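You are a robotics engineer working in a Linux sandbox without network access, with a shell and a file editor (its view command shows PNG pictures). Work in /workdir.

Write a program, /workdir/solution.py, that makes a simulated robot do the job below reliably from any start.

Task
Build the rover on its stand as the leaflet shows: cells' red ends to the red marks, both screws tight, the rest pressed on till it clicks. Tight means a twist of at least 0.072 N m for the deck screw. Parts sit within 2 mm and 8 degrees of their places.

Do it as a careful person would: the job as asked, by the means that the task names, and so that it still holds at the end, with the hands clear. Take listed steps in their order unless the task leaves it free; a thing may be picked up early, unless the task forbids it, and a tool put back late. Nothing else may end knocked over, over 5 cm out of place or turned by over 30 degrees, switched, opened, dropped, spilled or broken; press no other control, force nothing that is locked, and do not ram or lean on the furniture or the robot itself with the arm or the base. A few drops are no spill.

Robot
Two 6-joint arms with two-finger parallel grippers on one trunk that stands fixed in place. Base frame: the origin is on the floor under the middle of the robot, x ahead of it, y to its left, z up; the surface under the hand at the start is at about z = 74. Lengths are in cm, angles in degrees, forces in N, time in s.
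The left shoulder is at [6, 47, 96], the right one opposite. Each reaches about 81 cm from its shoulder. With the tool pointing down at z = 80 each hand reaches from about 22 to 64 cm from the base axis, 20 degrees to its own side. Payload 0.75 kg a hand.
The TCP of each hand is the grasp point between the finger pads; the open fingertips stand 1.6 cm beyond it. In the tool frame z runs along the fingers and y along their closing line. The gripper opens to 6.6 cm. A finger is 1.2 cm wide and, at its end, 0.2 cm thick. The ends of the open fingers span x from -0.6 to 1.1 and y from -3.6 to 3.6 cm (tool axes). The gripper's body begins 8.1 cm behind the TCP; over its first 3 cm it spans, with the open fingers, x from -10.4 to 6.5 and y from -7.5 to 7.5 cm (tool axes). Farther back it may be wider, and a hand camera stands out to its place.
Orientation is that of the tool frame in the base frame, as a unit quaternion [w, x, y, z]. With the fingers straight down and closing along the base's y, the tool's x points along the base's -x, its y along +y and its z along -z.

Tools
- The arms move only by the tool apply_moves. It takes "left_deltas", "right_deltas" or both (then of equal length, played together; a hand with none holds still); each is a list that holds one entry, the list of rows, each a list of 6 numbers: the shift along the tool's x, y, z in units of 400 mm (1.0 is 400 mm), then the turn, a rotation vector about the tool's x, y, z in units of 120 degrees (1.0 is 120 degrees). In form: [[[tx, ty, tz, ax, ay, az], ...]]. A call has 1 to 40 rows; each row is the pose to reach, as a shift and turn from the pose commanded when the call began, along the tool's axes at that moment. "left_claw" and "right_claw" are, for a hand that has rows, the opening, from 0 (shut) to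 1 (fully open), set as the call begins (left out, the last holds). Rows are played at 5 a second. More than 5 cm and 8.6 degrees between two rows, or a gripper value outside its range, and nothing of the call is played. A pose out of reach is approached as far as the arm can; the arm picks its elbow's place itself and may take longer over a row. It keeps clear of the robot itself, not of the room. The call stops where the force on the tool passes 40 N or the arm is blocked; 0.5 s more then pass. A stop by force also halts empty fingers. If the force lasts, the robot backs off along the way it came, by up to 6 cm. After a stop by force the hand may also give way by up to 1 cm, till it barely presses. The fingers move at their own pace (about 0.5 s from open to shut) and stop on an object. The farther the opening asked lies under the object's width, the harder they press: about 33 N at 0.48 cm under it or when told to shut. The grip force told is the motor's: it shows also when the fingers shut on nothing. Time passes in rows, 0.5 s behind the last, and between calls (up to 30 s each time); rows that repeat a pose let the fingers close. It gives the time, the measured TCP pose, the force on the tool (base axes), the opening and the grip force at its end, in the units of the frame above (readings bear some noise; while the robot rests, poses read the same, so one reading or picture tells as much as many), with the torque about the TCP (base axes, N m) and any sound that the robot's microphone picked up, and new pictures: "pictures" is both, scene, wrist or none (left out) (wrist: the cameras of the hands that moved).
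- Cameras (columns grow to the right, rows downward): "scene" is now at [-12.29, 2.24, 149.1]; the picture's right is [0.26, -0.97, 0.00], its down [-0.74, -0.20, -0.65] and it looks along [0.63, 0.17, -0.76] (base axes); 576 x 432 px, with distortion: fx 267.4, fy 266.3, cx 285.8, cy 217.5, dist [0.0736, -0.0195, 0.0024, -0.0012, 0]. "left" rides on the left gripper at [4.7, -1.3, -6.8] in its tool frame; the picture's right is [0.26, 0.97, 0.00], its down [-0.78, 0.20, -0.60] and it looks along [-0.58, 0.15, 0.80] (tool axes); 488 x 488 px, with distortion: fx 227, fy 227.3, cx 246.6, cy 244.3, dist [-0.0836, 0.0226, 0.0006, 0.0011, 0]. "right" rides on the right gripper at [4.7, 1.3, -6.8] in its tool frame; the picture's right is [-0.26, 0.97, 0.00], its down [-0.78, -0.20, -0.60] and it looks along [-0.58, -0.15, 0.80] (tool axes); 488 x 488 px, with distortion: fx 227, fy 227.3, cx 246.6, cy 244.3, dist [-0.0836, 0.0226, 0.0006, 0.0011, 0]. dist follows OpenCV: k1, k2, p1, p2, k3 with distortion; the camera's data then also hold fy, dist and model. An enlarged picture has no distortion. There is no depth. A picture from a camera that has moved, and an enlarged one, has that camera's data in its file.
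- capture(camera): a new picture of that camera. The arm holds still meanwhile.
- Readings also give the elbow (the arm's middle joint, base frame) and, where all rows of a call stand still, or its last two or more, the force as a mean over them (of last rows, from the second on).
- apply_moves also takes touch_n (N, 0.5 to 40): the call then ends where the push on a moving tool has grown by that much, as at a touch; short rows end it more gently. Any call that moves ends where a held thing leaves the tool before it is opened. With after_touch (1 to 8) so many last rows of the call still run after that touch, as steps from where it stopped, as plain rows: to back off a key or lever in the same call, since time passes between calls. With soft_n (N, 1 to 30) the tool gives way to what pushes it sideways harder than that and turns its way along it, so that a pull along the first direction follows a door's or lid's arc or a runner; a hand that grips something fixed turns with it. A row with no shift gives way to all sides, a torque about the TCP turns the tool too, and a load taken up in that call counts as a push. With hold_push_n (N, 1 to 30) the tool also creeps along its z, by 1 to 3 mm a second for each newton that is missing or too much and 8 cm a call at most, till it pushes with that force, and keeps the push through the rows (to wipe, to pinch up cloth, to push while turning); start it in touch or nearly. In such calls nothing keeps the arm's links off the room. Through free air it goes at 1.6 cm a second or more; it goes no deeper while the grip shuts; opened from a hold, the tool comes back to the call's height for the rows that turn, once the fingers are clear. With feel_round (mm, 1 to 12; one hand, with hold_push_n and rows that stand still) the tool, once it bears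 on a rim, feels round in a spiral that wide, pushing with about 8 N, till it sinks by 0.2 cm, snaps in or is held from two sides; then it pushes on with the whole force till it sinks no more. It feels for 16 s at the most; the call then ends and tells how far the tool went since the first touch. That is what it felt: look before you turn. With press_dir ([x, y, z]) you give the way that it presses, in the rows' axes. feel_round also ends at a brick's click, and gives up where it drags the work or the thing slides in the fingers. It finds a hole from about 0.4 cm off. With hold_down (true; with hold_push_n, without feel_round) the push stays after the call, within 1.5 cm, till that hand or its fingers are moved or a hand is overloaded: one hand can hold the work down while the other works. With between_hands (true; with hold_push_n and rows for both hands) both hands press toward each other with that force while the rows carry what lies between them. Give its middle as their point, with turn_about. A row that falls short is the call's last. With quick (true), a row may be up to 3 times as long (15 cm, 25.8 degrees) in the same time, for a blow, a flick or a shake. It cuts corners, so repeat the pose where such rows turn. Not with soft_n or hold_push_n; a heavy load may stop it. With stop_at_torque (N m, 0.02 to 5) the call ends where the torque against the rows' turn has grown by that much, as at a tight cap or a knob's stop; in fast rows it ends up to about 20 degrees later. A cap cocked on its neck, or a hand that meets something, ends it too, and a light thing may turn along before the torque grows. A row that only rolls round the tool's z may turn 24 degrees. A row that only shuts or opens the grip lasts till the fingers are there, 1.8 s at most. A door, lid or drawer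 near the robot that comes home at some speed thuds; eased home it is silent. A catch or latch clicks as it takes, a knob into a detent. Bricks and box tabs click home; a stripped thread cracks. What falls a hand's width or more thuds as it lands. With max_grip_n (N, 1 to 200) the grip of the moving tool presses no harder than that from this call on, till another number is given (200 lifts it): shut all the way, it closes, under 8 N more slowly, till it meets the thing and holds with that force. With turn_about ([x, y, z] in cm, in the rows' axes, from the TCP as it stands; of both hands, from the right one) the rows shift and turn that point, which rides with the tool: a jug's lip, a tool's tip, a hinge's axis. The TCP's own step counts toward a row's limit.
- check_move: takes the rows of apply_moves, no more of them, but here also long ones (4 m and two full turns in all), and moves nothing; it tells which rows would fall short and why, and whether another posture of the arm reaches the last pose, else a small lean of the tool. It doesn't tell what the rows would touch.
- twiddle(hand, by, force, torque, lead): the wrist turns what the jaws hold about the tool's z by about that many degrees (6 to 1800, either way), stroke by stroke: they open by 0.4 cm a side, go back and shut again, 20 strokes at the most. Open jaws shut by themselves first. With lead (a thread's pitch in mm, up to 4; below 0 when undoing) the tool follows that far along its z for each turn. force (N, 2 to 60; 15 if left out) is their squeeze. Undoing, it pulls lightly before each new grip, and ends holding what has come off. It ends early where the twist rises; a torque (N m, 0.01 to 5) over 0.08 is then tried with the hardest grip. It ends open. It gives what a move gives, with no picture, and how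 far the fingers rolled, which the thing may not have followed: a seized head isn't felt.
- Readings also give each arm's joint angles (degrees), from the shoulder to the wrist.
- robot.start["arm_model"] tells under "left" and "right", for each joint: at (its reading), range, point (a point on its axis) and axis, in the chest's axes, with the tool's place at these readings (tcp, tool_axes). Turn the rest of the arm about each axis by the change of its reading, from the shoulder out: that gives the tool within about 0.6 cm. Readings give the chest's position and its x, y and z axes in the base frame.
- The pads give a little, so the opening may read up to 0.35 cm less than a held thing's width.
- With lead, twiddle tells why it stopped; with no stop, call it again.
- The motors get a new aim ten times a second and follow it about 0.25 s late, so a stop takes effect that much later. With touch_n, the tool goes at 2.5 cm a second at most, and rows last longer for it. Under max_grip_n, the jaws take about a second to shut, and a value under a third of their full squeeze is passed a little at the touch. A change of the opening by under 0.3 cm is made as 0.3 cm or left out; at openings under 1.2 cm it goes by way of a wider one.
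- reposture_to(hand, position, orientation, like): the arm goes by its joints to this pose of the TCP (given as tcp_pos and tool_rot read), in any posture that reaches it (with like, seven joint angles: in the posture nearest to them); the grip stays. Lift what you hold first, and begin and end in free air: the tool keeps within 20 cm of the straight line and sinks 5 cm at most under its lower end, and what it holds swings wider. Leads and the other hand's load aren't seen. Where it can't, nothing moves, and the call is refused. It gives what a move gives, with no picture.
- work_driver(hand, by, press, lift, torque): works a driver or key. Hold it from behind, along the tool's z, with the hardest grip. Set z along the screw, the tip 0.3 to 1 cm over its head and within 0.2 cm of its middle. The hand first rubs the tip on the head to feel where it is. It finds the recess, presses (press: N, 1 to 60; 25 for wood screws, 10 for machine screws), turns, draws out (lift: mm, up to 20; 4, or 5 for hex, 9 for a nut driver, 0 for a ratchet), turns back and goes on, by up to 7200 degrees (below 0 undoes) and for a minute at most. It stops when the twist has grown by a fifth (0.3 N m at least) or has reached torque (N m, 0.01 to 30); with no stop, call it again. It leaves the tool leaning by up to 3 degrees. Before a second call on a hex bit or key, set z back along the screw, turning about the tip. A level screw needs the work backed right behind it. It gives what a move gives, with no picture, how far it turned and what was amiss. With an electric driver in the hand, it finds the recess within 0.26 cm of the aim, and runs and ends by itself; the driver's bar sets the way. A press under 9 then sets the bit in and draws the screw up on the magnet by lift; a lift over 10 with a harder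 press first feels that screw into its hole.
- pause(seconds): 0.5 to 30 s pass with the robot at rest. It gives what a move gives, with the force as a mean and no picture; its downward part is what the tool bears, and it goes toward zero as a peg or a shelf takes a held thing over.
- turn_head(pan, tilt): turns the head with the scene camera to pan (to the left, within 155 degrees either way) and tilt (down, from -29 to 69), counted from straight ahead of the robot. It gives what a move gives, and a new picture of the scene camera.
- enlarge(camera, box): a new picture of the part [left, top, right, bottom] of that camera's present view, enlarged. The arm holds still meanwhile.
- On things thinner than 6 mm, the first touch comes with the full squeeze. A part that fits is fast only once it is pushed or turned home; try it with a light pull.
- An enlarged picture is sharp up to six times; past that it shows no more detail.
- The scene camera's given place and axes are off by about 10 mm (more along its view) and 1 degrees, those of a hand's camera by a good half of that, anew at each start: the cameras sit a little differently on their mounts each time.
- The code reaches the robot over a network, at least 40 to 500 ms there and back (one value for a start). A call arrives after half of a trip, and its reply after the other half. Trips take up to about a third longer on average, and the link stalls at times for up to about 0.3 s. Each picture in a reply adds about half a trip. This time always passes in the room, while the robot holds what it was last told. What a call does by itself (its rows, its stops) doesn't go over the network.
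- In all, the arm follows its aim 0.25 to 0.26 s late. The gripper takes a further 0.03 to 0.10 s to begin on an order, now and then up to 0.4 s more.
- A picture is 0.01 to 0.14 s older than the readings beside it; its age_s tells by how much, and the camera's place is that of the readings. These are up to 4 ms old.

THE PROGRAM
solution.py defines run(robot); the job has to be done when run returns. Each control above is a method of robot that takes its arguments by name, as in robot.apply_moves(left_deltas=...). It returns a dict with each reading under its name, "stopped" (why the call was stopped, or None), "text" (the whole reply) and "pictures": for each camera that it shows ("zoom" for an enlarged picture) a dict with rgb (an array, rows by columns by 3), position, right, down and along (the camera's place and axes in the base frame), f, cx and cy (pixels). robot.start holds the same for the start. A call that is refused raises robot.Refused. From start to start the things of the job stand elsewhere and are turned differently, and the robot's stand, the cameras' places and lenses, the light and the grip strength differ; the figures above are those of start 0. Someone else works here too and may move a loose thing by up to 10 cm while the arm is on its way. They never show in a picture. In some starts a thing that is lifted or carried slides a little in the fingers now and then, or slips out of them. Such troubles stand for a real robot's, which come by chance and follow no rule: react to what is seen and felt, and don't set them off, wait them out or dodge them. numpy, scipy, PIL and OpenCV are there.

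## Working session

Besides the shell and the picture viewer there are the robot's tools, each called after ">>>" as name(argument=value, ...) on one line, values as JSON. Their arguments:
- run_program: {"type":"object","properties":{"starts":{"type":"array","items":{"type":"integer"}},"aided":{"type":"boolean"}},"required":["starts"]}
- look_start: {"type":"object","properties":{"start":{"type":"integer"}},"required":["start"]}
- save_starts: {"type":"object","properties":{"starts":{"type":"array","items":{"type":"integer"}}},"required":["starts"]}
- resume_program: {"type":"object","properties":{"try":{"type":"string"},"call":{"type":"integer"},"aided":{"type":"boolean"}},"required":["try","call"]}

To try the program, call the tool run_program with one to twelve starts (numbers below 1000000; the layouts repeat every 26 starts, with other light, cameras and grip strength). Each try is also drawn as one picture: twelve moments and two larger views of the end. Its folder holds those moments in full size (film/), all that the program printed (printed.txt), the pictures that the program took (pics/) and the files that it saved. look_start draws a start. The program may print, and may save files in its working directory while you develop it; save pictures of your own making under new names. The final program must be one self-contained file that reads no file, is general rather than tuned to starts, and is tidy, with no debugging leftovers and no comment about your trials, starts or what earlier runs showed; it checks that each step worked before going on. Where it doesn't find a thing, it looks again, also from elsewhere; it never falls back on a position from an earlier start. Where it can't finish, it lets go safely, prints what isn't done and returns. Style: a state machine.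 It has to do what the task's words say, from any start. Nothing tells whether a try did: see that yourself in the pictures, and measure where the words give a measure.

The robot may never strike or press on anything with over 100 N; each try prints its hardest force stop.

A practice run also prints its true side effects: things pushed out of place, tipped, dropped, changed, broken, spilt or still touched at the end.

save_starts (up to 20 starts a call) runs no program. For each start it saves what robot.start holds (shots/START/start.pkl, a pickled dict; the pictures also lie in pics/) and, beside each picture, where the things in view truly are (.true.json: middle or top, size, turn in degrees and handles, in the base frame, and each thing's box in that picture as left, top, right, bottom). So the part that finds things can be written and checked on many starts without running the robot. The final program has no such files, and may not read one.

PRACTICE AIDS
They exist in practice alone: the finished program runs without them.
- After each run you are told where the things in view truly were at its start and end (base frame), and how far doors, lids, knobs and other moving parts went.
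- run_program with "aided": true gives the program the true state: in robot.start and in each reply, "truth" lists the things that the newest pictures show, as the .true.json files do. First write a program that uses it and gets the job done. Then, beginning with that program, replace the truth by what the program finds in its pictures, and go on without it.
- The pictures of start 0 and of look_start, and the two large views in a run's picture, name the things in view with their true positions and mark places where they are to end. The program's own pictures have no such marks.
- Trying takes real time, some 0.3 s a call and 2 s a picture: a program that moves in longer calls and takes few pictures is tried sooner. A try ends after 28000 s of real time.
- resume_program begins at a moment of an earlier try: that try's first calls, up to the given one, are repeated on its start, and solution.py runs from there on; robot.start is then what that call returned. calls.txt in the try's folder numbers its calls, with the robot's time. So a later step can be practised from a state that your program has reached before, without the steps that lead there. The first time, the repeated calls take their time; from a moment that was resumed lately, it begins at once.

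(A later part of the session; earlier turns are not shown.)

```bash
cd /workdir && cat src/g_plan.py
```

```text
# ---------------------------------------------------------------- planning how to handle a part

class Seat:
    """Where a part belongs on the rover, and how it gets there: along a way, of which the stroke lies in the fit.

    It is pressed at a spot of its frame, or poked at some; with a span, the fingers open that far and grip it there anew.
    If the fit leaves no room for the fingers, the part drops the last bit."""

    def __init__(self, kind, t, stroke, spot, way=-EZ, lean=(0, 0, 0), drop=0.0, pokes=None, span=0):
        self.kind, self.pose, self.stroke, self.way, self.thrust = kind, t, stroke, way, way + lean
        self.goal, self.spot, self.pokes = shift(*-drop * way) @ t, np.array(spot, float), pokes or [spot]
        self.span = span
        self.clicks = kind not in ("motor", "cell", "deck", "screw")
        self.tips_rover = kind in ("motor", "clip", "bumper", "deck", "screw", "antenna", "wheel")
        self.burden = self.thrust * (19 if self.clicks else 8)  # N

    def rocks(self, force):
        """Turns that help the part home. One that is pressed from the side is not rocked in a way that lifts its mate."""
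        sizes = abs(self.pose[:3, :3]) @ (SHAPES[self.kind].high - SHAPES[self.kind].low)
        return [sign * axis * np.clip(14 / abs(sizes @ np.cross(axis, self.way)), 1.3, force / 4.5)
                for axis in ((EX, EY) if self.way[2] else (EZ,)) for sign in (-1, 1)]


SEATS = [Seat("motor", shift(3.6, 3.975, 1.125), 0.8, (0, 0.2, 1.125)),
         Seat("motor", shift(-3.6, 3.975, 1.125) @ spin(0, 180, 0), 0.8, (0, 0.2, -1.125)),
         *[Seat("clip", shift(3.6 * side, 2.2, 0), 2.3, (0, 0, 2.7), lean=(0, -0.1, 0), pokes=[(0, 0, 2.7), (0.5 * side, 0, 2.7)])
           for side in (1, -1)],
         Seat("cell", shift(0, -1.0, 0.925) @ spin(0, 0, 180), 0.4, (0, 0, 0.925), drop=0.45),
         Seat("cell", shift(0, -4.1, 0.925), 0.4, (0, 0, 0.925), drop=0.45),
         Seat("bumper", shift(0, -6.4, 0), 0.95, (0, -0.6, 0.6), lean=(0, 0.15, 0), span=1.4),
         Seat("deck", shift(0, 0, DECK_TOP), 0.85, (0, 0.5, 0)),
         *[Seat("screw", shift(x, y, DECK_TOP + SCREW_RISE), 0.8, (0, 0, 0.41)) for x, y in SCREW_HOLES],
         Seat("controller", shift(0, 0.89, DECK_TOP), 0.6, (0, 0, 1.17), lean=(0, -0.05, 0)),
         Seat("shield", shift(0, 0.6, DECK_TOP + 1.0), 0.6, (0, 0, 1.8), lean=(0, -0.05, 0)),
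         Seat("sonar", shift(0, -4.89, DECK_TOP), 0.7, (0, 0.13, 3.12), lean=(0, 0.15, 0)),
         Seat("antenna", shift(0, 5.08, DECK_TOP), 0.8, (0, 0, 6.0)),
         Seat("red dome", shift(2, -3.1, DECK_TOP), 0.7, (0, 0, 2.0)),
         Seat("green dome", shift(-2, -3.1, DECK_TOP), 0.7, (0, 0, 2.0)),
         *[Seat("wheel", spin(0, 90 - 90 * side, 0) @ shift(5.55, 5.95, 1.125 * side), 1.1, (1.88, 0, 0), -side * EX,
                (0, 0, -0.25)) for side in (1, -1)]]

# Spots of parts, in their frames, on which a hand can hold the rover down.
HOLDS = {"chassis": [(x, y, 0) for x in (-4.35, 4.35) for y in (-3.7, -2.5, -0.8, 0.3)],
         "deck": [(x, y, 0) for x, y in ((-0.7, -2.5), (0.7, -2.5), (0, -2.9), (-1.6, -1.7), (1.6, -1.7), (0, -0.2))],
         "shield": [(0, -0.35, 1.8)]}

# For each kind: the middle of a grip, the line on which the fingers close, the width there, and how poor a grip it is.
DOME_GRIPS = [((0, 0, 1.1), EX, 1.3, 0), ((0, 0, 1.0), EZ, 2.0, 1.5)]
GRIPS = {
    "motor": [((0, y, z), EX, 1.87, abs(y - 0.1)) for y in (0.1, 0.8, -1.6) for z in (0.35, -0.35)]
    + [((0, 0.1, 0), EZ, 2.25, 0.5)],
    "clip": [((0, 0, 1.9), EX, 3.4, 0), ((0, 0, 2.45), EY, 1.2, 0.3)] + [((x, 0, 1.35), EZ, 2.7, 1.5) for x in (-1.5, 1.5)],
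    "cell": [((x, 0, 0), EY, 1.85, 0.5 * abs(x)) for x in (0, -1, 1, -2.2, 2.2)],
    "bumper": [((x, -1.27, 1.2), EY, 0.625, 1) for x in (-0.17, 0.17, -2.4, 2.4)]
    + [((x, -0.44, 0.7), EY, 2.28, 0) for x in (-4.2, 4.2)] + [((x, 0.1, 0.7), EX, 1.4, 0.7) for x in (-4.2, 4.2)],
    "deck": [((0, y, -0.3), EX, 5.79, 0.5 * abs(y - 0.3)) for y in (0.3, -1.2, 1.8, -3.5, 4.1)],
    "screw": [((0, 0, 0.2), EX, 0.9, 0), ((0, 0, -0.43), EZ, 1.68, 2.5)],
    "controller": [((0, y, 0.65), EX, 3.8, 0.6 * abs(y)) for y in (0, -1.5, 1.5)] + [((0, 0, 0.65), EY, 5.6, 0.7)],
    "shield": [((0, 0, 0.75), EX, 3.4, 0), ((0, 0, 1.1), EY, 3.52, 0.3)],
    "sonar": [((0, 0, 0.6), EX, 2.78, 0), ((0, 0.13, 1.9), EX, 4.5, 0.4), ((0, 0.13, 1.56), EZ, 3.12, 1.5)],
    "red dome": DOME_GRIPS, "green dome": DOME_GRIPS,
    "antenna": [((0, 0, 1.1), EX, 1.57, 0), ((0, 0, 2.7), EX, 0.55, 3)],
    "wheel": [((0.93, 0, 0), EY, 5.2, 0), ((0.94, 0, 1.3), EX, 1.88, 1.0)]}
BITES = ((0, 0.25, 0), (0, 0.55, 0.2), (0, 0.02, 0.8), (0.25, 0.2, 0.5), (-0.25, 0.2, 0.5))  # sideways, deep, how poor
SIGHT = unit((-4.4, 0, 8.5))  # from a hand's camera to its fingertips, in their frame
PICK_SLACK, RELEASE_SLACK, HELD_GIVE, APPROACH = 1.1, 0.5, 0.12, 4.0
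RELAY_COST, AWKWARD, STRAY_FORCE, STRAY_SLOPE = 5.0, 9.0, 3.5, 0.25
DRIVER_WIDTH, DRIVER_LIFT, DRIVER_WEIGHT = 4.2, 7.5, 3.0


def symmetries(kind):
    if kind in ROUND:
        return np.array([spin(*ROUND[kind] * angle) for angle in range(0, 360, 15)])
    return np.array([spin(0, 0, angle) for angle in ((0, 180) if kind in ("clip", "shield") else (0,))])


class Grasps:
    """Ways to hold a kind of part, as poses of the fingertips in the part's frame.

    Each has a width, a cost, and a depth by which the fingers may seem to cut into other things."""

    def __init__(self, kind, poses, widths, costs, gives):
        self.kind, self.poses, self.widths, self.costs, self.gives = kind, poses, widths, costs, gives

    def around(self, t):
        """The poses (symmetry, grasp) of the fingertips on a part at a pose."""
        return t @ symmetries(self.kind)[:, None] @ self.poses

    def with_that_of(self, arm):
        return Grasps(self.kind, np.vstack([self.poses, inv(arm.held())[None]]), np.r_[self.widths, arm.opening + 0.1],
                      np.r_[self.costs, 0], np.r_[self.gives, HELD_GIVE])

    def likeness(self, grasp):
        """How alike each of the grasps is to another, from 0 to 1."""
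        apart = np.linalg.norm(self.poses[:, :3, 3] - grasp[:3, 3], axis=1)
        return np.exp(-apart - 3 * np.linalg.norm(self.poses[:, :3, 2] - grasp[:3, 2], axis=1))


@functools.cache
def grasps_of(kind):
    found = []
    for middle, across, width, poor in GRIPS[kind]:
        base = pose(np.c_[np.roll(across, -1), across, np.roll(across, 1)], middle)
        for flip, angle, (side, deep, worse) in itertools.product((0, 180), range(0, 360, 10), BITES):
            found.append((base @ spin(0, angle, 0) @ spin(0, 0, flip) @ shift(side, 0, deep), width, poor + worse, 0.03))
    columns = [np.array(column) for column in zip(*found)]
    if kind in ("screw", "antenna"):  # seen along their axes, these don't show how they sit
        columns[2] += 3 * ramp((abs(columns[0][:, 2, :3] @ SIGHT) - 0.7) / 0.25)
    keep = gaps([Thing(kind, np.eye(4))], *hand_spheres(columns[0], columns[1] + 0.1)).min(1) > -0.03
    return Grasps(kind, *[column[keep] for column in columns])


def way_in(tips):
    """The way on which fingertips come down to their poses: half along the fingers, half from above."""
    return APPROACH * unit(tips[..., :3, 2] - EZ)


def backed(tips, way):
    out = tips.copy()
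    out[..., :3, 3] -= way
    return out


def over_table(tips, opening):
    """How high the lowest corner of the fingertips is over the table."""
    return tips[..., 2, 3] - 0.5 * abs(tips[..., 2, 0]) - (opening / 2 + 0.15) * abs(tips[..., 2, 1]) - TABLE_TOP


def shortfall(room, wanted, weight):
    return np.where(room < 0, np.inf, weight * ramp(1 - room / wanted) ** 2)


def hand_costs(arm, tips, openings, things, lead_in, gives=0.03, slack=0.0):
    """How awkward it is for an arm to work at poses (..., 4, 4) of its fingertips; infinite where it can't.

    The hand comes and goes on its usual way, and also on a lead-in, with the fingers closer by the slack."""
    shape, tips = tips.shape[:-2], tips.reshape(-1, 4, 4)
    openings, gives = (np.broadcast_to(values, shape).ravel() for values in (openings, gives))
    if len(tips) > 5000:
        halves = zip(*(np.array_split(values, 2) for values in (tips, openings, gives)))
        return np.concatenate([hand_costs(arm, t, wide, things, lead_in, give, slack) for t, wide, give in halves]).reshape(shape)
    costs = np.full(len(tips), np.inf)
    lowest = over_table(tips, openings) + gives
    body = (tips[:, 2, :3] @ HAND_SPHERES[:, :3].T - HAND_SPHERES[:, 3]).min(1) + tips[:, 2, 3] - TABLE_TOP
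    live = np.nonzero((lowest > 0) & (body > 0))[0]
    ways = [way_in(tips[live]), np.broadcast_to(lead_in, (len(live), 3))]
    joints = arm.solve(np.array([tips[live]] + [backed(tips[live], way) for way in ways]))
    margin = joint_margin(joints).min(0)
    found = (shortfall(margin, 12, 3) + shortfall(margin, 4, 8) + shortfall(lowest[live], 0.2, 1.5)
             + shortfall(body[live] - 0.4, 1.7, 4) + 0.6 * (1 + tips[live, 2, 2])
             + 4 * ramp((0.8 - tips[live, 2, :3] @ unit(arm.mount[:3, 3])) / 0.5) ** 2)
    if things:
        some = np.nonzero(found < np.inf)[0]
        room = np.inf
        for way, closer in zip(ways, (0, slack)):
            centres, radii = arm.spheres(joints[0, some], openings[live[some]] - closer, False)
            for share in (0, 0.2, 0.5, 1):
                room = np.minimum(room, gaps(things, centres - way[some, None] * share, radii))
        found[some] += (shortfall(room[:, radii == 0].min(1) + gives[live[some]], 0.4, 5)
                        + shortfall(room[:, radii > 0].min(1) - 0.2, 1.9, 7))
    costs[live] = found
    return costs.reshape(shape)


def easiest(arms, tips, openings, penalties, things, lead_in=-2.5 * EZ):
    """Of many poses of the fingertips the least awkward one for any of some arms, as cost, arm and index."""
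    best, (openings, penalties) = (np.inf, None, None), np.broadcast_arrays(openings, penalties, tips[:, 0, 0])[:2]
    for arm in arms:
        costs = hand_costs(arm, tips, openings, (), lead_in) + penalties
        for some in np.array_split(np.argsort(costs), len(costs) // 300 + 1):
            if costs[some[0]] >= best[0]:
                break
            found = hand_costs(arm, tips[some], openings[some], things, lead_in) + penalties[some]
            if found.min() < best[0]:
                best = found.min(), arm, some[found.argmin()]
    return best


class Options:
    """For each arm and grasp, the cheapest of some variants of a pose of the fingertips.

    Obstacles are taken into account only for those that come into question."""

    def __init__(self, bench, tips, openings, penalties, gives, things, lead_in=-2.5 * EZ, slack=0.0):
        self.bench, self.tips, self.things, self.lead_in, self.slack = bench, tips, things, lead_in, slack
        self.openings, self.penalties, self.gives = (np.broadcast_to(values, tips.shape[:2]) for values in (
            np.minimum(openings, FULL_OPENING), penalties, gives))
        self.all = np.array([hand_costs(arm, tips, self.openings, (), lead_in, gives) for arm in bench.arms]) + penalties
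        self.costs, self.checked, self.extra = self.all.min(1), np.zeros(self.all.shape, bool), np.zeros(self.all.shape)

    def check(self, side, grasp, rest):
        """Whether the best variant of a grasp was checked already; if not, the most promising options now are."""
        if self.checked[side, self.all[side, :, grasp].argmin(), grasp]:
            return True
        promise = np.where(self.checked[side], np.inf, self.all[side] + rest)
        promise[self.all[side, :, grasp].argmin(), grasp] = -1
        order = np.argsort(promise.ravel())[:60]
        some = np.unravel_index(order[promise.ravel()[order] < np.inf], promise.shape)
        self.all[side][some] = self.penalties[some] + self.extra[side][some] + hand_costs(
            self.bench.arms[side], self.tips[some], self.openings[some], self.things, self.lead_in, self.gives[some],
            self.slack)
        self.checked[side][some], self.costs = True, self.all.min(1)
        return False

    def disfavour(self, side, tips, cost):
        """Gives an extra cost to the options with an arm's fingertips near a pose. False if they had it already."""
        alike = np.linalg.norm((self.tips - tips)[..., :3, :] * [1, 1, 1, 0.3], axis=(2, 3)) < 0.6
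        more = np.maximum(cost * alike - self.extra[side], 0)
        self.extra[side] += more
        self.all[side] += more
        self.costs = self.all.min(1)
        return more.any()

    def chosen(self, side, grasp):
        variant = self.all[side, :, grasp].argmin()
        return self.tips[variant, grasp], self.openings[variant, grasp]


def pick_options(bench, part, grasps, shunned, things):
    """The grasps on a lying part, also askew: it then turns into line as the fingers close."""
    straight = grasps.around(part.pose)
    tips, askew = [], np.repeat([0, -12, 12, -24, 24], len(straight))[:, None]
    for angle in askew[::len(straight), 0]:
        tips.append(straight.copy())
        tips[-1][..., :3, :3] = turn(0, 0, angle) @ straight[..., :3, :3]
    tips = np.concatenate(tips)
    penalties = grasps.costs + abs(askew) / 6 + 8 * tips[..., 2, 1] ** 2 + 2 * sum(map(grasps.likeness, shunned))
    return Options(bench, tips, grasps.widths + PICK_SLACK + abs(askew) * (0.02 + 0.008 * grasps.widths), penalties,
                   grasps.gives, things)


def pick_cost(bench, part, things):
    """How awkward it is to get any proper grasp on a part among things."""
    options = pick_options(bench, part, grasps_of(part.kind), (), things)
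    while options.costs.min() < np.inf and not options.check(*np.unravel_index(options.costs.argmin(), options.costs.shape), 0):
        pass
    return options.costs.min()


def holding_options(bench, arm, grasps):
    """The one option of an arm that holds a part already, by the last of the grasps."""
    options = Options(bench, grasps.around(arm.tips() @ arm.held())[:1], arm.opening, np.inf, 0, ())
    options.checked[:], options.costs[bench.arms.index(arm), -1] = True, 0
    return options


def free_places(bench, part, count):
    """Places on the table that are well clear of everything else, spread out and near to the arms."""
    places = np.array(list(itertools.product(np.arange(24, 56.0), np.arange(-50, 51.0), [TABLE_TOP + 0.6])))
    places = places[bench.inside(places) > 0.5 * part.shape.radius - 2]
    room = gaps(bench.things([part]), places, most=7.0)
    chosen = []
    while len(chosen) < count and len(places):
        best = (room - 0.05 * places[:, 0] - 0.03 * abs(places[:, 1])).argmax()
        chosen.append(places[best] - 0.6 * EZ)
        apart = np.linalg.norm(places - places[best], axis=1) > 8
        places, room = places[apart], room[apart]
    return chosen


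class Plan:
    """The next move with a part: to its seat if one grasp will do for that, else to a place on the table."""

    def __init__(self, bench, part, seat, relays, shunned):
< truncated lines 267-272 >
... = 2 * grasps.costs + 4 * sum(map(grasps.likeness, shunned))
        self.stops = [Options(bench, grasps.around(bench.rover @ seat.goal), grasps.widths + RELEASE_SLACK, penalties,
                              grasps.gives, bench.things([part]), bench.rover[:3, :3] @ seat.way * (seat.stroke + 1.5),
                              RELEASE_SLACK)]
        if relays:
            self.add_stops(bench, grasps)
        for _ in range(300):
            moves = self.cheapest()
            if not moves or (all([options.check(side, grasp, rest) for options, side, grasp, rest in moves])
                             and self.leaves_room(bench, seat, *moves[-1][1:3])):
                break
        else:
            return
        if moves:
            (_, side, grasp, rest), (stop, *_) = moves[:2]
            self.arm, self.cost = bench.arms[side], self.picks.costs[side, grasp] + rest[grasp]
            self.grasp, self.width = grasps.poses[grasp], grasps.widths[grasp]
            tips, self.opening = self.picks.chosen(side, grasp)
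            self.pick = inv(part.pose) @ tips
            self.goal, self.direct = stop.chosen(side, grasp)[0] @ inv(self.grasp), stop is self.stops[0]

    def leaves_room(self, bench, seat, side, grasp):
        """Whether a way of fitting the part stands; one that keeps the other hand from holding the rover gets dearer."""
        stop, (tips, opening) = self.stops[0], self.stops[0].chosen(side, grasp)
        if not seat.tips_rover:
            return True
        hold, _ = holding_pose(bench, bench.arms[side], [backed(tips, stop.lead_in), tips], opening,
                               apply(bench.rover @ seat.pose, seat.spot), seat.burden)
        return hold is not None or not stop.disfavour(side, tips, 14 if seat.clicks else 7)

    def add_stops(self, bench, grasps):
        kind, others = self.part.kind, bench.things([self.part])
        for place in free_places(bench, self.part, 9):
            for rest, risk in TABLE_RESTS[kind]:
                for t in yawed(kind, [rest], place, 20):
                    room = gaps(others, apply(t, SHAPES[kind].hull)).min()
                    if room > 1:
                        tips = grasps.around(t)
                        tips = tips if upright(kind, t) or kind not in ROUND else tips[::12].copy()
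                        self.stops.append(Options(bench, tips, grasps.widths + PICK_SLACK,
                                                  grasps.costs + risk + (3 - room) / 4, grasps.gives, others))

    def cheapest(self):
        """The cheapest chain of pickings and settings down, each as options, arm, grasp and the cost of the rest."""
        costs = np.array([stop.costs for stop in self.stops])
        onward = [np.r_[0, np.full(len(costs) - 1, np.inf)]]
        for _ in range(2 if len(costs) > 1 else 0):
            carried = (costs + onward[-1][:, None, None]).min(0)
            onward.append(np.r_[0, RELAY_COST + (costs[1:] + carried).min((1, 2))])
        moves, source = [], self.picks
        for later in onward[::-1]:
            options = costs + later[:, None, None]
            total = source.costs + options.min(0)
            if total.min() == np.inf:
                return None
            side, grasp = np.unravel_index(total.argmin(), total.shape)
            stop = self.stops[options[:, side, grasp].argmin()]
            moves += [(source, side, grasp, options.min(0)[side]), (stop, side, grasp, source.costs[side])]
            if stop is self.stops[0]:
                return moves
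            source = stop


class Shift:
    """A plan to pinch a part anyhow and put it down at a free place, where it is easier to get at."""

    def __init__(self, bench, part, holder=None):
        self.part, self.width, self.direct = part, None, False
        if holder:
            self.cost, self.arm, tips, self.opening = 0, holder, holder.tips(), holder.opening + PICK_SLACK
            part.pose = tips @ holder.held()
        else:
            self.cost, self.arm, tips, self.opening = self.pinch(bench, part, bench.things())
        places, others = free_places(bench, part, 9), bench.things([part])
        if self.cost == np.inf or not places:
            self.cost = np.inf
            return
        self.pick = self.grasp = inv(part.pose) @ tips
        to_plumb = Rotation.align_vectors([-EZ], [tips[:3, 2]])[0].as_rotvec(degrees=True)
        for share in (0, 0.33, 0.67, 1):
            tipped = spin(*share * to_plumb) @ part.pose
            points = apply(tipped, part.shape.hull)
            foot = np.r_[points.mean(0)[:2], min(points[:, 2].min(), over_table(tipped @ self.grasp, self.opening) + TABLE_TOP)]
            goals = np.array([shift(*place) @ spin(0, 0, yaw) @ shift(*-foot) @ tipped
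                              for place in places for yaw in range(0, 360, 10)])
            room = np.array([gaps(others, apply(t, part.shape.hull)).min() for t in goals])
            cost, _, best = easiest([self.arm], goals @ self.grasp, self.opening, shortfall(room - 0.5, 2.5, 4), others)
            if cost < np.inf:
                self.goal = goals[best]
                return
        self.cost = np.inf

    @staticmethod
    def pinch(bench, part, things):
        """The least awkward of many pinches on the middles of a part's pieces, as cost, arm, pose and opening."""
        random, sizes = bench.random, np.diff(part.shape.bounds, axis=1)[:, 0]
        middles = np.vstack([(part.shape.bounds.mean(1) + share * sizes * np.eye(3)[sizes.argmax(1)])[sizes.min(1) > 0.3]
                             for share in (0, 0, -0.25, 0.25)])
        neighbours = [other for other in bench.loose if other is not part and other in things]
        low, high = np.array([(-180, 115, -35, -0.3, 0.1, 1.3), (360, 180, 35, 0.3, 0.55, FULL_OPENING)])

        def poses(choices):
            """Each choice holds three angles, two depths of the bite, the opening, a half turn and a piece."""
            tips = np.tile(np.eye(4), (len(choices), 1, 1))
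            tips[:, :3, :3] = Rotation.from_euler("ZYZ", choices[:, :3] + choices[:, 6:7] * EZ, degrees=True).as_matrix()
            tips[:, :3, 3] = apply(part.pose, choices[:, 7:]) + (tips[:, :3, [0, 2]] @ choices[:, 3:5, None])[..., 0]
            return tips

        def best_of(arm, choices):
            tips = poses(choices)
            across = abs(tips[:, :3, 1] @ part.pose[:3, :3])
            if part.kind in ROUND:
                across = np.c_[across @ ROUND[part.kind], np.linalg.norm(across * (1 - ROUND[part.kind]), axis=1)]
            bite = np.minimum(choices[:, 4], 0.55 - abs(choices[:, 3])) / (0.45 if part.kind in ROUND.keys() - {"screw"} else 0.3)
            jaws = tips[:, :3, 3] + np.linspace(-0.5, 0.5, 7)[:, None, None] * choices[:, 5:6] * tips[:, :3, 1]
            penalties = (8 * (1 - across.max(1)) + 8 * tips[:, 2, 1] ** 2 + 0.5 * (choices[:, 5] - 2)
                         + (20 if part.kind in ROUND else 7) * ramp(1 - bite) ** 2
                         + 16 * (0.5 - gaps(neighbours, jaws, most=0.5).min(0))
                         + 0.3 * np.linalg.norm(choices[:, 7:] - part.shape.centre, axis=1))
            cost, _, best = easiest([arm], tips, choices[:, 5], penalties, things)
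            return cost, choices[best or 0]

        def drawn_by_lot(count):
            return np.c_[random.uniform(low, high, (count, 6)), random.choice((0, 180), count), random.choice(middles, count)]

        found = []
        for arm in bench.arms:
            choices = drawn_by_lot(30000)
            margins = joint_margin(arm.solve(poses(choices)))
            angles = random.choice(choices[margins >= min(-4, np.quantile(margins, 0.98)), :3], len(choices))
            cost, choice = best_of(arm, np.c_[angles, choices[:, 3:]])
            for scale in (1, 0.6, 0.3, 0.15) * int(cost < np.inf):
                choices = np.tile(choice, (1500, 1))
                choices[1:, :6] += scale * random.normal(0, (12, 6, 10, 0.15, 0.1, 0.5), (1499, 6))
                choices[:, :6] = np.clip(choices[:, :6], low, high)
                cost, choice = best_of(arm, choices)
            found.append((cost, arm, poses(choice[None])[0], choice[5]))
        return min(found, key=lambda option: option[0])


def shift_plan(bench, part):
    """The best plan to shift a part, or, if that makes it much easier, first one that is in the way."""
    plan = Shift(bench, part)
    for other in sorted(bench.loose, key=lambda other: norm(other.centre - part.centre)):
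        if plan.cost > AWKWARD and other is not part and norm(other.centre - part.centre) < 20 and other.shifts < 2:
            if Shift.pinch(bench, part, bench.things([other]))[0] + 3 < plan.cost:
                first = Shift(bench, other)
                if first.cost < plan.cost:
                    return first
    return plan


def best_plan(bench, parts, seat, shunned=()):
    """The best plan for any of some like parts; grasps like the shunned ones are avoided."""
    best = min((Plan(bench, part, seat, False, shunned) for part in parts), key=lambda plan: plan.cost)
    if best.cost > RELAY_COST + 3:
        best = min([best] + [Plan(bench, part, seat, True, shunned) for part in parts], key=lambda plan: plan.cost)
    for part in parts:
        if best.cost == np.inf:
            holder = next((arm for arm in bench.arms if arm.load is part), None)
            best = Shift(bench, part, holder) if holder else shift_plan(bench, part)
    if best.cost == np.inf:
        raise Trouble(f"there is no way to bring the {seat.kind} to its place")
    return best


def pressing_pose(arms, points, penalties, way, things):
    """The easiest pose of shut fingertips that press along a way on one of some points, as cost, arm, pose and point."""
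    angles = np.array(list(itertools.product(range(0, 360, 20), (0, 14, 28, 40, 50, 60), range(0, 360, 30))))
    tips = np.tile(np.eye(4), (len(angles), 1, 1))
    tips[:, :3, :3] = (Rotation.align_vectors([way], [EZ])[0] * Rotation.from_euler("ZYZ", angles, degrees=True)).as_matrix()
    tips[:, :3, 3] = -np.clip(3 * tips[:, :3, 0] @ way, -0.5, 0.5)[:, None] * tips[:, :3, 0]
    awkward = angles[:, 1] ** 2 / 900 + 3 * abs(tips[:, :3, 1] @ way)
    placed = np.concatenate([shift(*point) @ tips for point in points])
    cost, arm, best = easiest(arms, backed(placed, 0.45 * way), 0, np.add.outer(penalties, awkward).ravel(), things, 2 * way)
    return (cost, arm, placed[best], best // len(tips)) if arm else (cost, None, None, None)


def holding_spots(bench):
    return np.array([apply(thing.pose, spot) for thing in bench.fitted for spot in HOLDS.get(thing.kind, ())])


def holding_pose(bench, arm, poses, opening, place, force):
    """Where and how hard the other hand holds the rover down while an arm goes through some poses and presses at a place.

    The force, in the rover's frame, may stray; it must not tip the rover over any edge of what the stand bears."""
    spots, place = holding_spots(bench), apply(inv(bench.rover), place)
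    outward, reach = BORNE[:, :2], BORNE[:, 2]
    forces = force + STRAY_FORCE * np.vstack([normals(force), -normals(force)])
    moments = ((place[2] + 0.3) * forces[:, :2] @ outward.T - forces[:, 2:] * (outward @ place[:2] - reach)).max(0)
    local = apply(inv(bench.rover), spots)
    levers = reach - local[:, :2] @ outward.T - STRAY_SLOPE * (local[:, 2:] + 0.3)
    needed = np.maximum(moments / np.maximum(levers, 0.3), 0).max(1)
    things = bench.things() + [thing for tips in poses + [backed(poses[-1], way_in(poses[-1]))]
                               for thing in obstacles(arm, arm.solve(tips), opening)]
    _, helper, tips, best = pressing_pose([arm.partner], spots, needed / 3 + 6 * ramp(0.6 - levers.min(1)), -EZ, things)
    return (tips, np.clip(needed[best] + 5, 10, 22)) if helper else (None, 0)


def clamping_poses(bench, arm, seat):
    """Poses in which an arm grips the middle of the bumper's bar, one finger midway between the posts, as cost and pose."""
    things, tilts = [thing for thing in bench.things() if thing.kind != seat.kind], np.arange(-5, 16, 2.5)
    for yaw in (0, 180):
        tips = np.array([bench.rover @ seat.pose @ shift(0, -1.27, 3.2) @ spin(0, 0, yaw) @ spin(0, 180 - tilt, 0)
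                         @ shift(0.19, 0, 2.2) for tilt in tilts])
        cost, _, best = easiest([arm], tips, seat.span, abs(tilts - 5) / 5, things)
        yield cost, tips[best or 0]


def poking_pose(bench, seat, spot):
    """The arm and the pose with which to press on a spot of a part, best so that the other hand can hold the rover."""
    found, way = [], bench.rover[:3, :3] @ seat.way
    for arm in bench.arms:
        for cost, tips in clamping_poses(bench, arm, seat) if seat.span else [
                pressing_pose([arm], [spot], [0], way, bench.things())[::2]]:
            if cost < np.inf:
                unheld = seat.tips_rover and holding_pose(bench, arm, [tips], seat.span, spot, seat.burden)[0] is None
                found.append((cost + 14 * unheld + bench.random.random(), arm, tips))
    return min(found, key=lambda option: option[0], default=(0, None, None))[1:]


def driving_pose(bench, arm, grasp, head, start):
    """The easiest pose of the driver with its bit on a screw's head for an arm that comes from some joints, and its cost.

    The wrist should not swing the driver about on the way, and the elbow should stay bent."""
    poses = np.array([shift(*head) @ spin(0, 0, yaw) for yaw in range(0, 360, 5)])
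    joints = np.nan_to_num(arm.solve(poses @ grasp))
    penalties = (abs(joints - start)[:, 3:].max(1) / 70) ** 2 + 2 * ramp((65 - joints[:, 2]) / 30) ** 2
    cost, _, best = easiest([arm], poses @ grasp, DRIVER_WIDTH, penalties, bench.things([bench.driver]))
    return poses[best or 0], cost


def driver_grasp(bench, heads):
    """An arm and a grasp on the driver's side with which it gets to the screws, and from which its camera sees the bit."""
    found = []
    for arm, yaw, tilt, height, bite in itertools.product(bench.arms, range(0, 360, 90), range(40, 95, 10), (13.3, 15.3),
                                                          (0.9, 1.5)):
        grasp = shift(0, 0, height) @ spin(0, 0, yaw) @ spin(0, 180 - tilt, 0) @ spin(0, 0, 180) @ shift(0, 0, bite)
        eye = apply(grasp, arm.mount[:3, 3])
        cost = hand_costs(arm, (bench.driver.pose @ grasp)[None], FULL_OPENING, bench.things(), -DRIVER_LIFT * EZ)[0]
        cost += 8 * ramp((0.26 - abs(eye[:2]).max() / eye[2]) / 0.08) + (1.5 - bite)
        driver = bench.driver.pose
        for head in heads:
            if cost < np.inf:
                driver, more = driving_pose(bench, arm, grasp, head, arm.solve(driver @ grasp))
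                cost += more
        found.append((cost, arm, grasp))
    cost, arm, grasp = min(found, key=lambda option: option[0])
    if cost == np.inf:
        raise Trouble("there is no way to bring the driver to the screws")
    return arm, grasp
```

```bash
cd /workdir && cat src/f_bench.py
```

```text
# ---------------------------------------------------------------- the bench

class Thing:
    def __init__(self, kind, t, shape=None, margin=0.0):
        self.kind, self.pose, self.shape, self.margin = kind, t, shape or SHAPES[kind], margin
        self.inspected, self.perched, self.vetted, self.driven, self.shifts = False, False, False, False, 0

    @property
    def centre(self):
        return apply(self.pose, self.shape.centre)

    @property
    def points(self):
        return apply(self.pose, self.shape.hull)


class Spheres:
    """A shape that is made of spheres, to keep clear of."""

    def __init__(self, centres, radii):
        self.centres, self.radii = centres, radii
        self.points = np.vstack([centres - radii[:, None], centres + radii[:, None]])

    def distance(self, points):
        return (cdist(points, self.centres) - self.radii).min(1)


def obstacles(arm, joints, opening=None):
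    """An arm and its load at some joints, as things for the other arm to keep clear of."""
    centres, radii = arm.spheres(joints, opening, False)
    load = [Thing(arm.load.kind, arm.tips(joints) @ arm.held(), margin=0.5)] if arm.load else []
    return [Thing("arm", np.eye(4), Spheres(centres, radii + 0.7))] + load


def drawn(things):
    return [(thing.shape, thing.pose) for thing in things]


def gaps(things, centres, radii=0.0, most=3.0):
    """How far spheres (..., 3) are from the nearest of the things."""
    flat, radii = centres.reshape(-1, 3), np.broadcast_to(radii, centres.shape[:-1]).ravel()
    out = np.full(len(flat), most)
    for thing in things:
        points = apply(thing.pose, thing.shape.points)
        near = np.arange(len(flat))
        for axis, low, high in zip(range(3), points.min(0), points.max(0)):
            near = near[abs(flat[near, axis] - (low + high) / 2) - thing.margin < (high - low) / 2 + radii[near] + out[near]]
        if len(near):
            distances = thing.shape.distance(apply(inv(thing.pose), flat[near]))
            out[near] = np.minimum(out[near], distances - radii[near] - thing.margin)
    return out.reshape(centres.shape[:-1])


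def sweep(arm, start, goal):
    """The joints on a way between two postures: straight for the tool if the arm can do that."""
    joints = np.linspace(start, goal, int(abs(goal - start) @ [0.6, 0.6, 0.4, 0.25, 0.25, 0.15]) + 3)
    tools = forward(arm.hand, joints)
    tools[:, :3, 3] = np.linspace(tools[0, :3, 3], tools[-1, :3, 3], len(tools))
    straight = inverse(arm.hand, tools)
    least = min(0, joint_margin(start), joint_margin(goal)) - 0.01
    feasible = joint_margin(straight).min() > least and abs(np.diff(straight, axis=0)).max() < 6
    return straight if feasible and not overtaxes(arm, straight) else joints


def overtaxes(arm, path):
    """Whether a path asks an overloaded shoulder to rise."""
    return np.minimum(np.diff(path[:, 1]), 0) @ arm.overloaded(path[:-1]) < -0.3


def reliefs(joints):
    """Postures near one that overloads the shoulder: the elbow raises the hand, and the wrist swings it in."""
    return [(*joints[:2], joints[2] - rise, roll, pitch, joints[5] + joints[3] - roll) for rise in (3, 6, 10)
            for roll, pitch in [joints[3:5], *itertools.product((-90, 90), (45, 65, 85, 105))]]


GRIP_DOUBTS, WATCH_DOUBTS, SLID_DOUBTS = np.array([(0.15, 0.04, 0.15, 1.5, 4, 1.5), (0.25, 0.1, 0.25, 2, 6, 2),
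                                                   (0.6, 0.04, 0.6, 3, 18, 3)])
ASKEW = 1.5  # degrees


class Bench:
    """What is known about the things on the bench, and how the arms get round them."""

    def __init__(self, robot):
        self.robot, self.scene, self.eye = robot, Camera(robot, "scene"), None
        self.arms = [Arm(robot, hand) for hand in HANDS]
        self.arms[1].partner, self.arms[0].partner = self.arms
        self.fixtures = self.body()
        self.loose, self.fitted, self.built, self.outline, self.holder, self.driver = [], [], None, None, None, None
        self.random, self.calibrated, self.askew = np.random.default_rng(0), False, None

    @property
    def rover(self):
        return self.fitted[0].pose

    def body(self):
        """The robot's own trunk, where the arms' bases have turned out to be."""
        bases = [arm.base(arm.state) for arm in self.arms]
        return [Thing("platform", shift(*np.mean([base[:3, 3] for base in bases], 0)), margin=3.2)] + [
            Thing("turret", base @ shift(*SHOULDER[hand]), margin=2.2) for base, hand in zip(bases, HANDS)]

    def hiding(self, arm):
        """What of the arms may hide things from a hand's camera."""
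        return arm.hiding() + ([] if arm.partner.parked else arm.partner.hiding())

    def things(self, without=()):
        return [thing for thing in self.fixtures + self.fitted + self.loose if thing not in without]

    def inside(self, places):
        """How far places lie within the part of the table on which the job is laid out."""
        return -(places[..., :2] @ self.outline[:, :2].T + self.outline[:, 2]).max(-1)

    @staticmethod
    def allowed(places):
        return (places[:, 0] > 17) & (places[:, 0] < 80) & (abs(places[:, 1]) < 70)

    def overview(self):
        """One large view of the bench, put together from enlarged pictures of the scene camera."""
        focal, centre, image = 1200.0, np.array([1020.0, 620.0]), np.zeros((1000, 2040, 3), np.float32)

        def spread_out(picture, slopes):
            source = np.float32(slopes * picture["f"] + [picture["cx"] - 0.5, picture["cy"] - 0.5])
            return cv2.remap(picture["rgb"], source, None, cv2.INTER_CUBIC, borderMode=cv2.BORDER_REPLICATE)

        whole = self.scene.enlarged((np.array([(0, 0), (2040, 1000)]) - centre) / focal)
        for left, top in itertools.product(range(0, 2040, 510), range(0, 1000, 334)):
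            tile = image[top:top + 334, left:left + 510]
            slopes = (np.dstack(np.meshgrid(*map(np.arange, tile.shape[1::-1]))) + [left, top] - centre) / focal
            picture = self.scene.enlarged(np.array([slopes[y, x] - 0.02 * np.array([2 * x + 1, 2 * y + 1])
                                                    for x in (0, -1) for y in (0, -1)]))
            tile[:] = spread_out(picture, slopes)
            tile *= np.median((spread_out(whole, slopes[::4, ::4]).sum(2) + 1.0) / (tile[::4, ::4].sum(2) + 1))
        view = View(image, focal, centre, camera_pose(picture) if self.eye is None else self.eye)
        (left, top), (right, bottom) = view.pixels([(62, 30, TABLE_TOP), (32, -15, TABLE_TOP)]).astype(int)
        middle = image[top:bottom, left:right]
        self.scene.tint = table_tint(middle)
        view.image = image * np.float32(balanced(middle, self.scene.tint).mean((0, 1)) / middle.mean((0, 1)))
        return view

    def best_of(self, view, kind, guess_lists, reach, spread, least):
        fits = [locate(view, SHAPES[kind], guesses, reach, spread, drawn(self.things())) for guesses in guess_lists]
        best = max(filter(None, fits), key=lambda fit: fit.score, default=None)
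        if not best or best.score < least:
            raise Trouble(f"the {kind} is not in sight")
        return best.pose

    def find_station(self, view):
        """Finds the chassis, levels the view by it, and finds the things that stay where they are."""
        del self.fixtures[3:], self.fitted[:]
        height = TABLE_TOP + PLATE_HEIGHT
        places = seeds(view, "teal", 9, height, drawn(self.things()), self.allowed, 4)
        seen = self.best_of(view, "chassis", [
            [shift(*place + (view.eye[:3, 3] - place) * nearer) @ spin(0, 0, yaw) for yaw in range(-110, -69, 5)
             for nearer in (-0.03, 0, 0.03)] for place in places], 5, (3, 3, 3, 1, 1, 3), 0.6)
        place = view.ground(view.pixels(seen[None, :3, 3]), height)[0]
        rover = shift(*place) @ spin(0, 0, rotvec(seen)[2])
        self.eye = view.eye = rover @ inv(seen) @ view.eye
        self.add_to_rover(Thing("chassis", rover))
        self.fixtures.append(Thing("stand", rover))
        self.fixtures.append(Thing("leaflet", self.best_of(view, "leaflet", [
            [rover @ shift(x, y, -PLATE_HEIGHT) @ spin(0, 0, yaw) for yaw in range(-28, 29, 4)]
            for x in (-9, 0, 9) for y in (19, 28)], 7, (3, 3, 0.3, 0.5, 0.5, 3), 0.1)))
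        places = seeds(view, "red", 7, TABLE_TOP + 18, drawn(self.things()), lambda p: p[:, 0] < 80, 3)
        holder = self.best_of(view, "driver in holder", [yawed("holder", [np.eye(4)], place, 8) for place in places],
                              4, (3, 3, 0.3, 0.5, 0.5, 10), 0.5)
        self.holder, self.driver = Thing("holder", holder), Thing("driver", holder @ IN_HOLDER)
        self.fixtures += [self.holder, self.driver]

    def candidates(self, view, kind, count, rests, least, hiding=()):
        """Up to so many parts of a kind that a view shows and that are not known yet, the likeliest first."""
        small = kind == "screw"
        solid_things = [thing for thing in self.things() if thing.kind != "lump" or small]
        fits, found = [], []

        def allowed(places):
            return self.allowed(places) & (gaps(solid_things, places) > (0.9 if small else -9))

        for fit in search(view, kind, rests, drawn(self.things()) + list(hiding), allowed, count + 14):
            part = Thing(kind, laid(kind, fit.pose))
            seen = view.pixels(apply(fit.pose, part.shape.centre[None]))
            part.pose[:3, 3] += view.ground(seen, part.centre[2])[0] - part.centre
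            if fit.score > least and gaps(solid_things, part.points).min() > (0.5 if small else -0.5):
                fits.append((fit.score, part))
                found = []
                for score, other in sorted(fits, key=lambda pair: -pair[0]):
                    if all(norm(other.centre - rival.centre) > 1 for _, rival in found):
                        found.append((score, other))
                if not small and sum(score > 0.8 for score, _ in found) >= count:
                    break
        return [part for _, part in found[:count]]

    def perched_candidates(self, view, kind, hiding):
        """Parts of a kind that a view shows lying anyhow, on the table or on other things, the likeliest first."""
        shape, things, eye = SHAPES[kind], self.things(), view.eye[:3, 3]
        others, found, leaflet = drawn(things) + hiding, [], [thing for thing in things if thing.kind == "leaflet"]
        flat = np.array(yawed(kind, RESTS[kind], (0, 0), 5))[:, :3, :3]
        tipped = Rotation.from_rotvec(self.random.normal(0, 0.25, (400, 3))).as_matrix() @ self.random.choice(flat, 400)
        turns = np.vstack([tipped, Rotation.random(300, self.random).as_matrix()])
        outlines = (shape.hull - shape.centre) @ np.swapaxes(turns, 1, 2)
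        for place in seeds(view, LOOKS[kind][0], patch_size(shape), TABLE_TOP, others, self.allowed, 3, True):
            centres = place + np.arange(0, 14, 0.3)[:, None] * unit(eye - place)
            points = centres[:, None, None] + outlines[:, ::2]
            sunk = np.minimum(gaps(things, points, most=0.1), points[..., 2] - TABLE_TOP).min(2) < -0.15
            lowest = np.minimum(len(centres) - sunk[::-1].argmax(0), len(centres) - 1) * sunk.any(0)
            guesses = [pose(rot, centres[k] - rot @ shape.centre) for rot, k in zip(turns, lowest)]
            fit = locate(view, shape, guesses, 0.3 + 0.6 * shape.radius, (2, 2, 1, 15, 15, 15), others, 12)
            if (fit and fit.score > 0.5 and fit.share > 0.3 and gaps(leaflet, apply(fit.pose, shape.centre)) > 1.5
                    and not explained(view, shape, fit.pose, others)):
                found.append((fit.score, Thing(kind, fit.pose)))
                found[-1][1].perched = True
        return [part for _, part in sorted(found, key=lambda pair: -pair[0])]

    def missing(self, kind):
        return KIT[kind] - sum(thing.kind == kind for thing in self.things() + [arm.load for arm in self.arms if arm.load])

    def survey(self, view):
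        """Finds the loose parts afresh."""
        self.loose = []
        self.fixtures = [thing for thing in self.fixtures if thing.kind != "lump"]
        for rests, least in ((USUAL_RESTS, 0.6), (RESTS, 0.52)):
            for kind in KIT:
                if kind == "bumper" and rests is USUAL_RESTS:
                    self.fixtures += [Thing("lump", np.eye(4), shape, -0.2)
                                      for shape in lumps(view, drawn(self.things()), self.allowed)]
                if self.missing(kind) > 0:
                    self.loose += self.candidates(view, kind, self.missing(kind), rests[kind], least)
        if self.outline is None:
            edges = table_edges(view, self.rover[:3, 3], np.array([thing.centre for thing in self.loose + self.fixtures[3:7]]))
            self.outline = np.vstack([ConvexHull(np.vstack([thing.points[:, :2] for thing in self.things()[3:]])).equations,
                                      edges + 4.5 * EZ])

    def room(self, arm, joints, opening=None, without=()):
        """The least distance of an arm, at joints (..., 6), from the table, the things and the other arm."""
        other, (centres, radii) = arm.partner, arm.spheres(joints, opening)
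        things = self.things(without) + ([] if other.parked else obstacles(other, other.joints))
        return np.minimum(gaps(things, centres, radii, 4.0), centres[..., 2] - radii - TABLE_TOP).min(-1)

    def route(self, arm, goal, opening=None):
        """Paths that lead an arm to a posture, clear of everything; a load is kept low and over the table."""
        if joint_margin(goal) < -2:
            raise Trouble(f"the {arm.hand} arm can't reach")
        ends = np.array([arm.joints, goal])
        end_room, end_places = self.room(arm, ends, opening), arm.tips(ends)[:, :3, 3]

        def spare(joints, wanted):
            away = np.linalg.norm(arm.tips(joints)[:, None, :3, 3] - end_places, axis=2)
            near_ends = (end_room - 0.15 + away * np.maximum(0.15, 0.035 * away)).min(1)
            return self.room(arm, joints, opening) - np.minimum(wanted, near_ends)

        lifted = [arm.solve(shift(0, 0, up) @ tips) for tips in arm.tips(ends) for up in (2, 5, 10)]
        leaning = [q - (0, lean, 0, 0, 0, 0) for q in np.linspace(*ends, 5) for lean in (3, 7, 13, 21, 32)]
        stray = ends[0] + self.random.random((60, 6)) * (goal - ends[0]) + self.random.normal(
            (0, -12, 0, 0, 0, 0), (10, 12, 15, 25, 20, 25), (60, 6))
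        ways = np.vstack([lifted, leaning, stray, *map(reliefs, ends[arm.overloaded(ends)])])
        ways = ways[joint_margin(ways) > 2]
        for wanted in (3.0, 2.0, 1.0, 0.3):
            nodes = np.vstack([ends, ways[spare(ways, wanted) > 0]])
            places = arm.tips(nodes)[:, :3, 3]
            costs = np.linalg.norm(places[:, None] - places, axis=2) + 0.1 * abs(nodes[:, None] - nodes).sum(2) + 2
            if arm.load:
                costs[:, 2:] += np.maximum(places[2:, 2] - end_places[:, 2].max(), 0) + 20 * (self.inside(places[2:]) < 0)
            queue, reached = [(0.0, 0.0, [0])], {}
            for _ in range(400):
                while queue and queue[0][2][-1] in reached:
                    heapq.heappop(queue)
                if not queue:
                    break
                _, spent, trail = heapq.heappop(queue)
                last = trail[-1]
                path = sweep(arm, nodes[trail[-2]], nodes[last]) if last else None
                if last and ((wanted > 0.3 and overtaxes(arm, path)) or spare(path, wanted).min() < 0):
                    continue
                reached[last] = path
                if last == 1:
                    return [reached[k] for k in trail[1:]]
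                for k in set(range(len(nodes))) - set(reached):
                    heapq.heappush(queue, (spent + costs[last, k] + costs[k, 1], spent + costs[last, k], trail + [k]))
        raise Trouble(f"there is no free way for the {arm.hand} arm")

    def go(self, arm, joints, opening=None):
        widest = arm.opening if opening is None else max(opening, arm.opening)
        paths = self.route(arm, joints, widest)
        arm.parked = False
        arm.follow(paths, opening=opening, room=lambda path: self.room(arm, path, widest))

    def park(self, arm):
        """Takes an arm out of the way and out of the scene camera's sight."""
        rest = inverse(arm.hand, shift(32, SHOULDER[arm.hand][1] * 50 / 47, 112) @ spin(0, 180, 0))
        if not arm.parked and self.fitted:
            self.go(arm, rest)
        elif not arm.parked:
            arm.follow([sweep(arm, arm.joints, rest)])
        if not arm.in_step:
            arm.renew_aim()
        arm.parked = True

    def viewpoints(self, arm, point, distances, tilts=(0, 20, 40, 55)):
        """Free postures in which the fingers point at a place from some way off."""
        turns = [spin(0, 0, way) @ spin(0, 180 - tilt, 0) @ spin(0, 0, roll) for tilt in tilts
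                 for way in range(0, 360 if tilt else 1, 30) for roll in range(0, 360, 30)]
        joints = arm.solve(np.array([shift(*point) @ t @ shift(0, 0, -d) for t in turns for d in distances]))
        joints = joints[(joint_margin(joints) > 8) & (joints[:, 2] > 30)]
        return joints[self.room(arm, joints) > 2.5]

    def go_and_face(self, arm, point, distances, like=None):
        """Brings a hand's camera to bear on a point, in a posture like a given one."""
        joints = self.viewpoints(arm, point, distances)
        if not len(joints):
            raise Trouble(f"the {arm.hand} arm can't get a view")
        like = arm.joints if like is None else like
        self.go(arm, joints[(np.linalg.norm(joints - like, axis=1) + 100 * arm.tips(joints)[:, 2, 2]).argmin()])

    def see_fingers(self, arm):
        """Learns how a hand's camera sits from where it shows the fingertips."""
        (shape, tips), eye = arm.fingers()[0], arm.eye()

        def predict(state):
            return eye @ inv(arm.lens(state))

        view = arm.camera.look(eye, apply(tips, shape.points), 0.8)
        fit = locate(view, shape, [tips], 1.0, arm.spread(predict, shape.centre) + np.diag([0.01] * 3 + [0.1] * 3),
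                     arm.fingers()[1:])
        if fit and fit.score > 0.6:
            arm.learn(predict, fit.pose, fit.information, shape.centre, (0.03, 0.5))

    def see(self, arm, shape, predict, points, hiding, least, view=None, vet=None):
        """Finds a shape whose pose depends on what is known of an arm, and learns from it. Gives the fit, or None."""
        expected, size = predict(arm.state), 0.8 if shape is SHAPES["bit"] else shape.radius
        spread = 2 * arm.spread(predict, shape.centre) + np.diag([0.03] * 3 + [0.3] * 3)
        reach = min(2 * np.sqrt(np.trace(spread[:3, :3])), 5)
        view = view or arm.camera.look(arm.eye(), points, min(reach, 3))
        fit = None
        for count, tries in ((6, 3), (24, 8)):
            steps = [np.zeros(6), *self.random.multivariate_normal(np.zeros(6), spread, count)]
            found = locate(view, shape, [nudged(expected, apply(expected, shape.centre), step) for step in steps],
                           reach, spread, hiding, tries, True)
            fit = max(filter(None, (fit, found)), key=lambda some: some.score, default=None)
            if fit and fit.score > (0.68 if shape is self.built else 0.78):
                break
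        if vet:
            vet(view, fit)
        if fit and shape is self.built and fit.share > 0.3 and path_lengths(np.array([expected, fit.pose]), 0.22, 0.8)[0] < 1:
            least -= 0.14
        if not fit or fit.score < least:
            return None
        sight = np.r_[apply(fit.pose, shape.centre) - view.eye[:3, 3], 0, 0, 0] * 0.025 / size
        noise = np.linalg.inv(fit.information + 1e-4 * np.eye(6)) + np.outer(sight, sight)
        arm.learn(predict, fit.pose, np.linalg.inv(noise), shape.centre, (0.012, 0.08 + 2.5 / size ** 2))
        return fit

    def see_rover(self, arm, view=None):
        """Learns where an arm is from a view of the rover, unless that turns out to sit askew."""
        eye, rover, hiding = arm.eye(), self.rover, self.hiding(arm) + drawn(self.loose)

        def vet(view, fit):
            if not self.calibrated or (fit and fit.score > 0.56 and angle_between(fit.pose[:3, 2], EZ) < ASKEW):
                return
            for reach, yaws in ((0.8, [0]), (2.4, (0, -5, 5, -10, 10))):
                guesses = [rover @ spin(x, y, z) for z, x, y in itertools.product(yaws, (0, -3, 3), (0, -3, 3))]
                fit = locate(view, self.built, guesses, reach, (0.4 * reach,) * 2 + (0.4, 4, 4, 2 * reach), hiding, 6, True)
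                if fit and fit.score > 0.6 and fit.share > 0.2:
                    if angle_between(fit.pose[:3, 2], EZ) > ASKEW:
                        self.askew = fit.pose
                        raise Trouble("the rover sits askew on its stand")
                    return arm.shaken(rover[:3, 3], 3 * reach)

        return self.see(arm, self.built, lambda state: eye @ inv(arm.eye(state)) @ rover, apply(rover, self.built.hull),
                        hiding, 0.56, view, vet)

    def see_load(self, arm, doubts):
        """Learns how the load sits in the fingers."""
        eye, shape = arm.eye(), arm.load.shape
        arm.carry(arm.load, arm.held(), doubts)
        return self.see(arm, shape, lambda state: eye @ inv(arm.lens(state)) @ arm.held(state),
                        apply(arm.tips() @ arm.held(), shape.hull), arm.fingers() + drawn(self.things()),
                        0.6 if arm.load.kind == "screw" else 0.42)

    def see_bit(self, arm):
        """Learns where the tip of the driver is in the fingers."""
        eye, driver = arm.eye(), arm.tips() @ arm.held()
        return self.see(arm, SHAPES["bit"], lambda state: eye @ inv(arm.lens(state)) @ arm.held(state),
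                        apply(driver, SHAPES["bit"].hull), arm.fingers() + [(SHAPES["handle"], driver)], 0.7)

    def watch_load(self, arm, view):
        """Learns where the load is, or the tip of the driver, from a view of the other hand's camera."""
        shape, least, hiding = arm.load.shape, 0.6, arm.fingers() + arm.partner.fingers() + drawn(self.things())
        if arm.load is self.driver:
            shape, least, hiding = SHAPES["bit"], 0.72, hiding + [(SHAPES["handle"], arm.tips() @ arm.held())]
        return self.see(arm, shape, lambda state: arm.tips(None, state) @ arm.held(state), None, hiding, least, view)

    def see_part(self, arm, part, reach):
        """Finds a loose part anew within a reach of where it was; a wide reach allows for any turn. True if it is there."""
        eye, shape, kind = arm.eye(), part.shape, part.kind
        view = arm.camera.look(eye, part.points, reach + 0.4)
        guesses, toppled, slope = [part.pose], [], 10 if part.perched else 6 if kind in PROPPED else 1.5
        if reach > 1 and not part.perched:
            for t in yawed(kind, RESTS[kind], part.centre, 10 if shape.radius > 4 else 15):
                (guesses if angle_between(t[2, :3], laid(kind, part.pose)[2, :3]) < 5 else toppled).append(t)
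        others, spread = arm.hiding() + drawn(self.things([part])), (reach, reach, 0.3 + 0.4 * part.perched, slope, slope, 10)
        fit, rival = (some and locate(view, shape, some, reach, spread, others, 6) for some in (guesses, toppled))
        fit = rival if rival and (not fit or rival.score > fit.score + 0.05) else fit
        if not fit or fit.score < (0.55 if kind == "screw" else 0.48) or fit.share < 0.25 or (
                part.perched and explained(view, shape, fit.pose, others)):
            return False
        mirror = fit.pose @ spin(0, 180, 0)
        if kind == "motor" and abs(mirror[2, 2]) > 0.7 and shaft_sign(view, mirror) > shaft_sign(view, fit.pose) + 1:
            fit.pose = mirror
            if reach <= 1:
                part.pose, part.inspected = mirror, False
                return False
        seen, rest = inv(eye) @ fit.pose, laid(kind, fit.pose)
        part.perched &= path_lengths(np.array([rest, fit.pose]), 0.4, 8)[0] > 1
        if part.perched or kind in PROPPED:
            part.pose = untwisted(kind, fit.pose, part.pose)
        else:
            doubt = np.diag(np.square([30, 30, 1.0 if kind == "screw" else 0.08, 1.5, 1.5, 90]))
            doubt += np.linalg.inv(fit.information + 1e-4 * np.eye(6))
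            arm.learn(lambda state: eye @ inv(arm.eye(state)) @ rest, fit.pose, np.linalg.inv(doubt), shape.centre)
            part.pose = laid(kind, arm.eye() @ seen)
            ray = apply(arm.eye() @ seen, shape.centre) - arm.eye()[:3, 3]
            part.pose[:3, 3] += arm.eye()[:3, 3] + ray * (part.centre[2] - arm.eye()[2, 3]) / ray[2] - part.centre
        part.inspected = True
        return True

    def add_to_rover(self, part):
        self.fitted.append(part)
        self.built = Shape([piece for thing in self.fitted if thing.kind != "screw"
                            for piece in moved(inv(self.rover) @ thing.pose, SOLIDS[thing.kind])])
```

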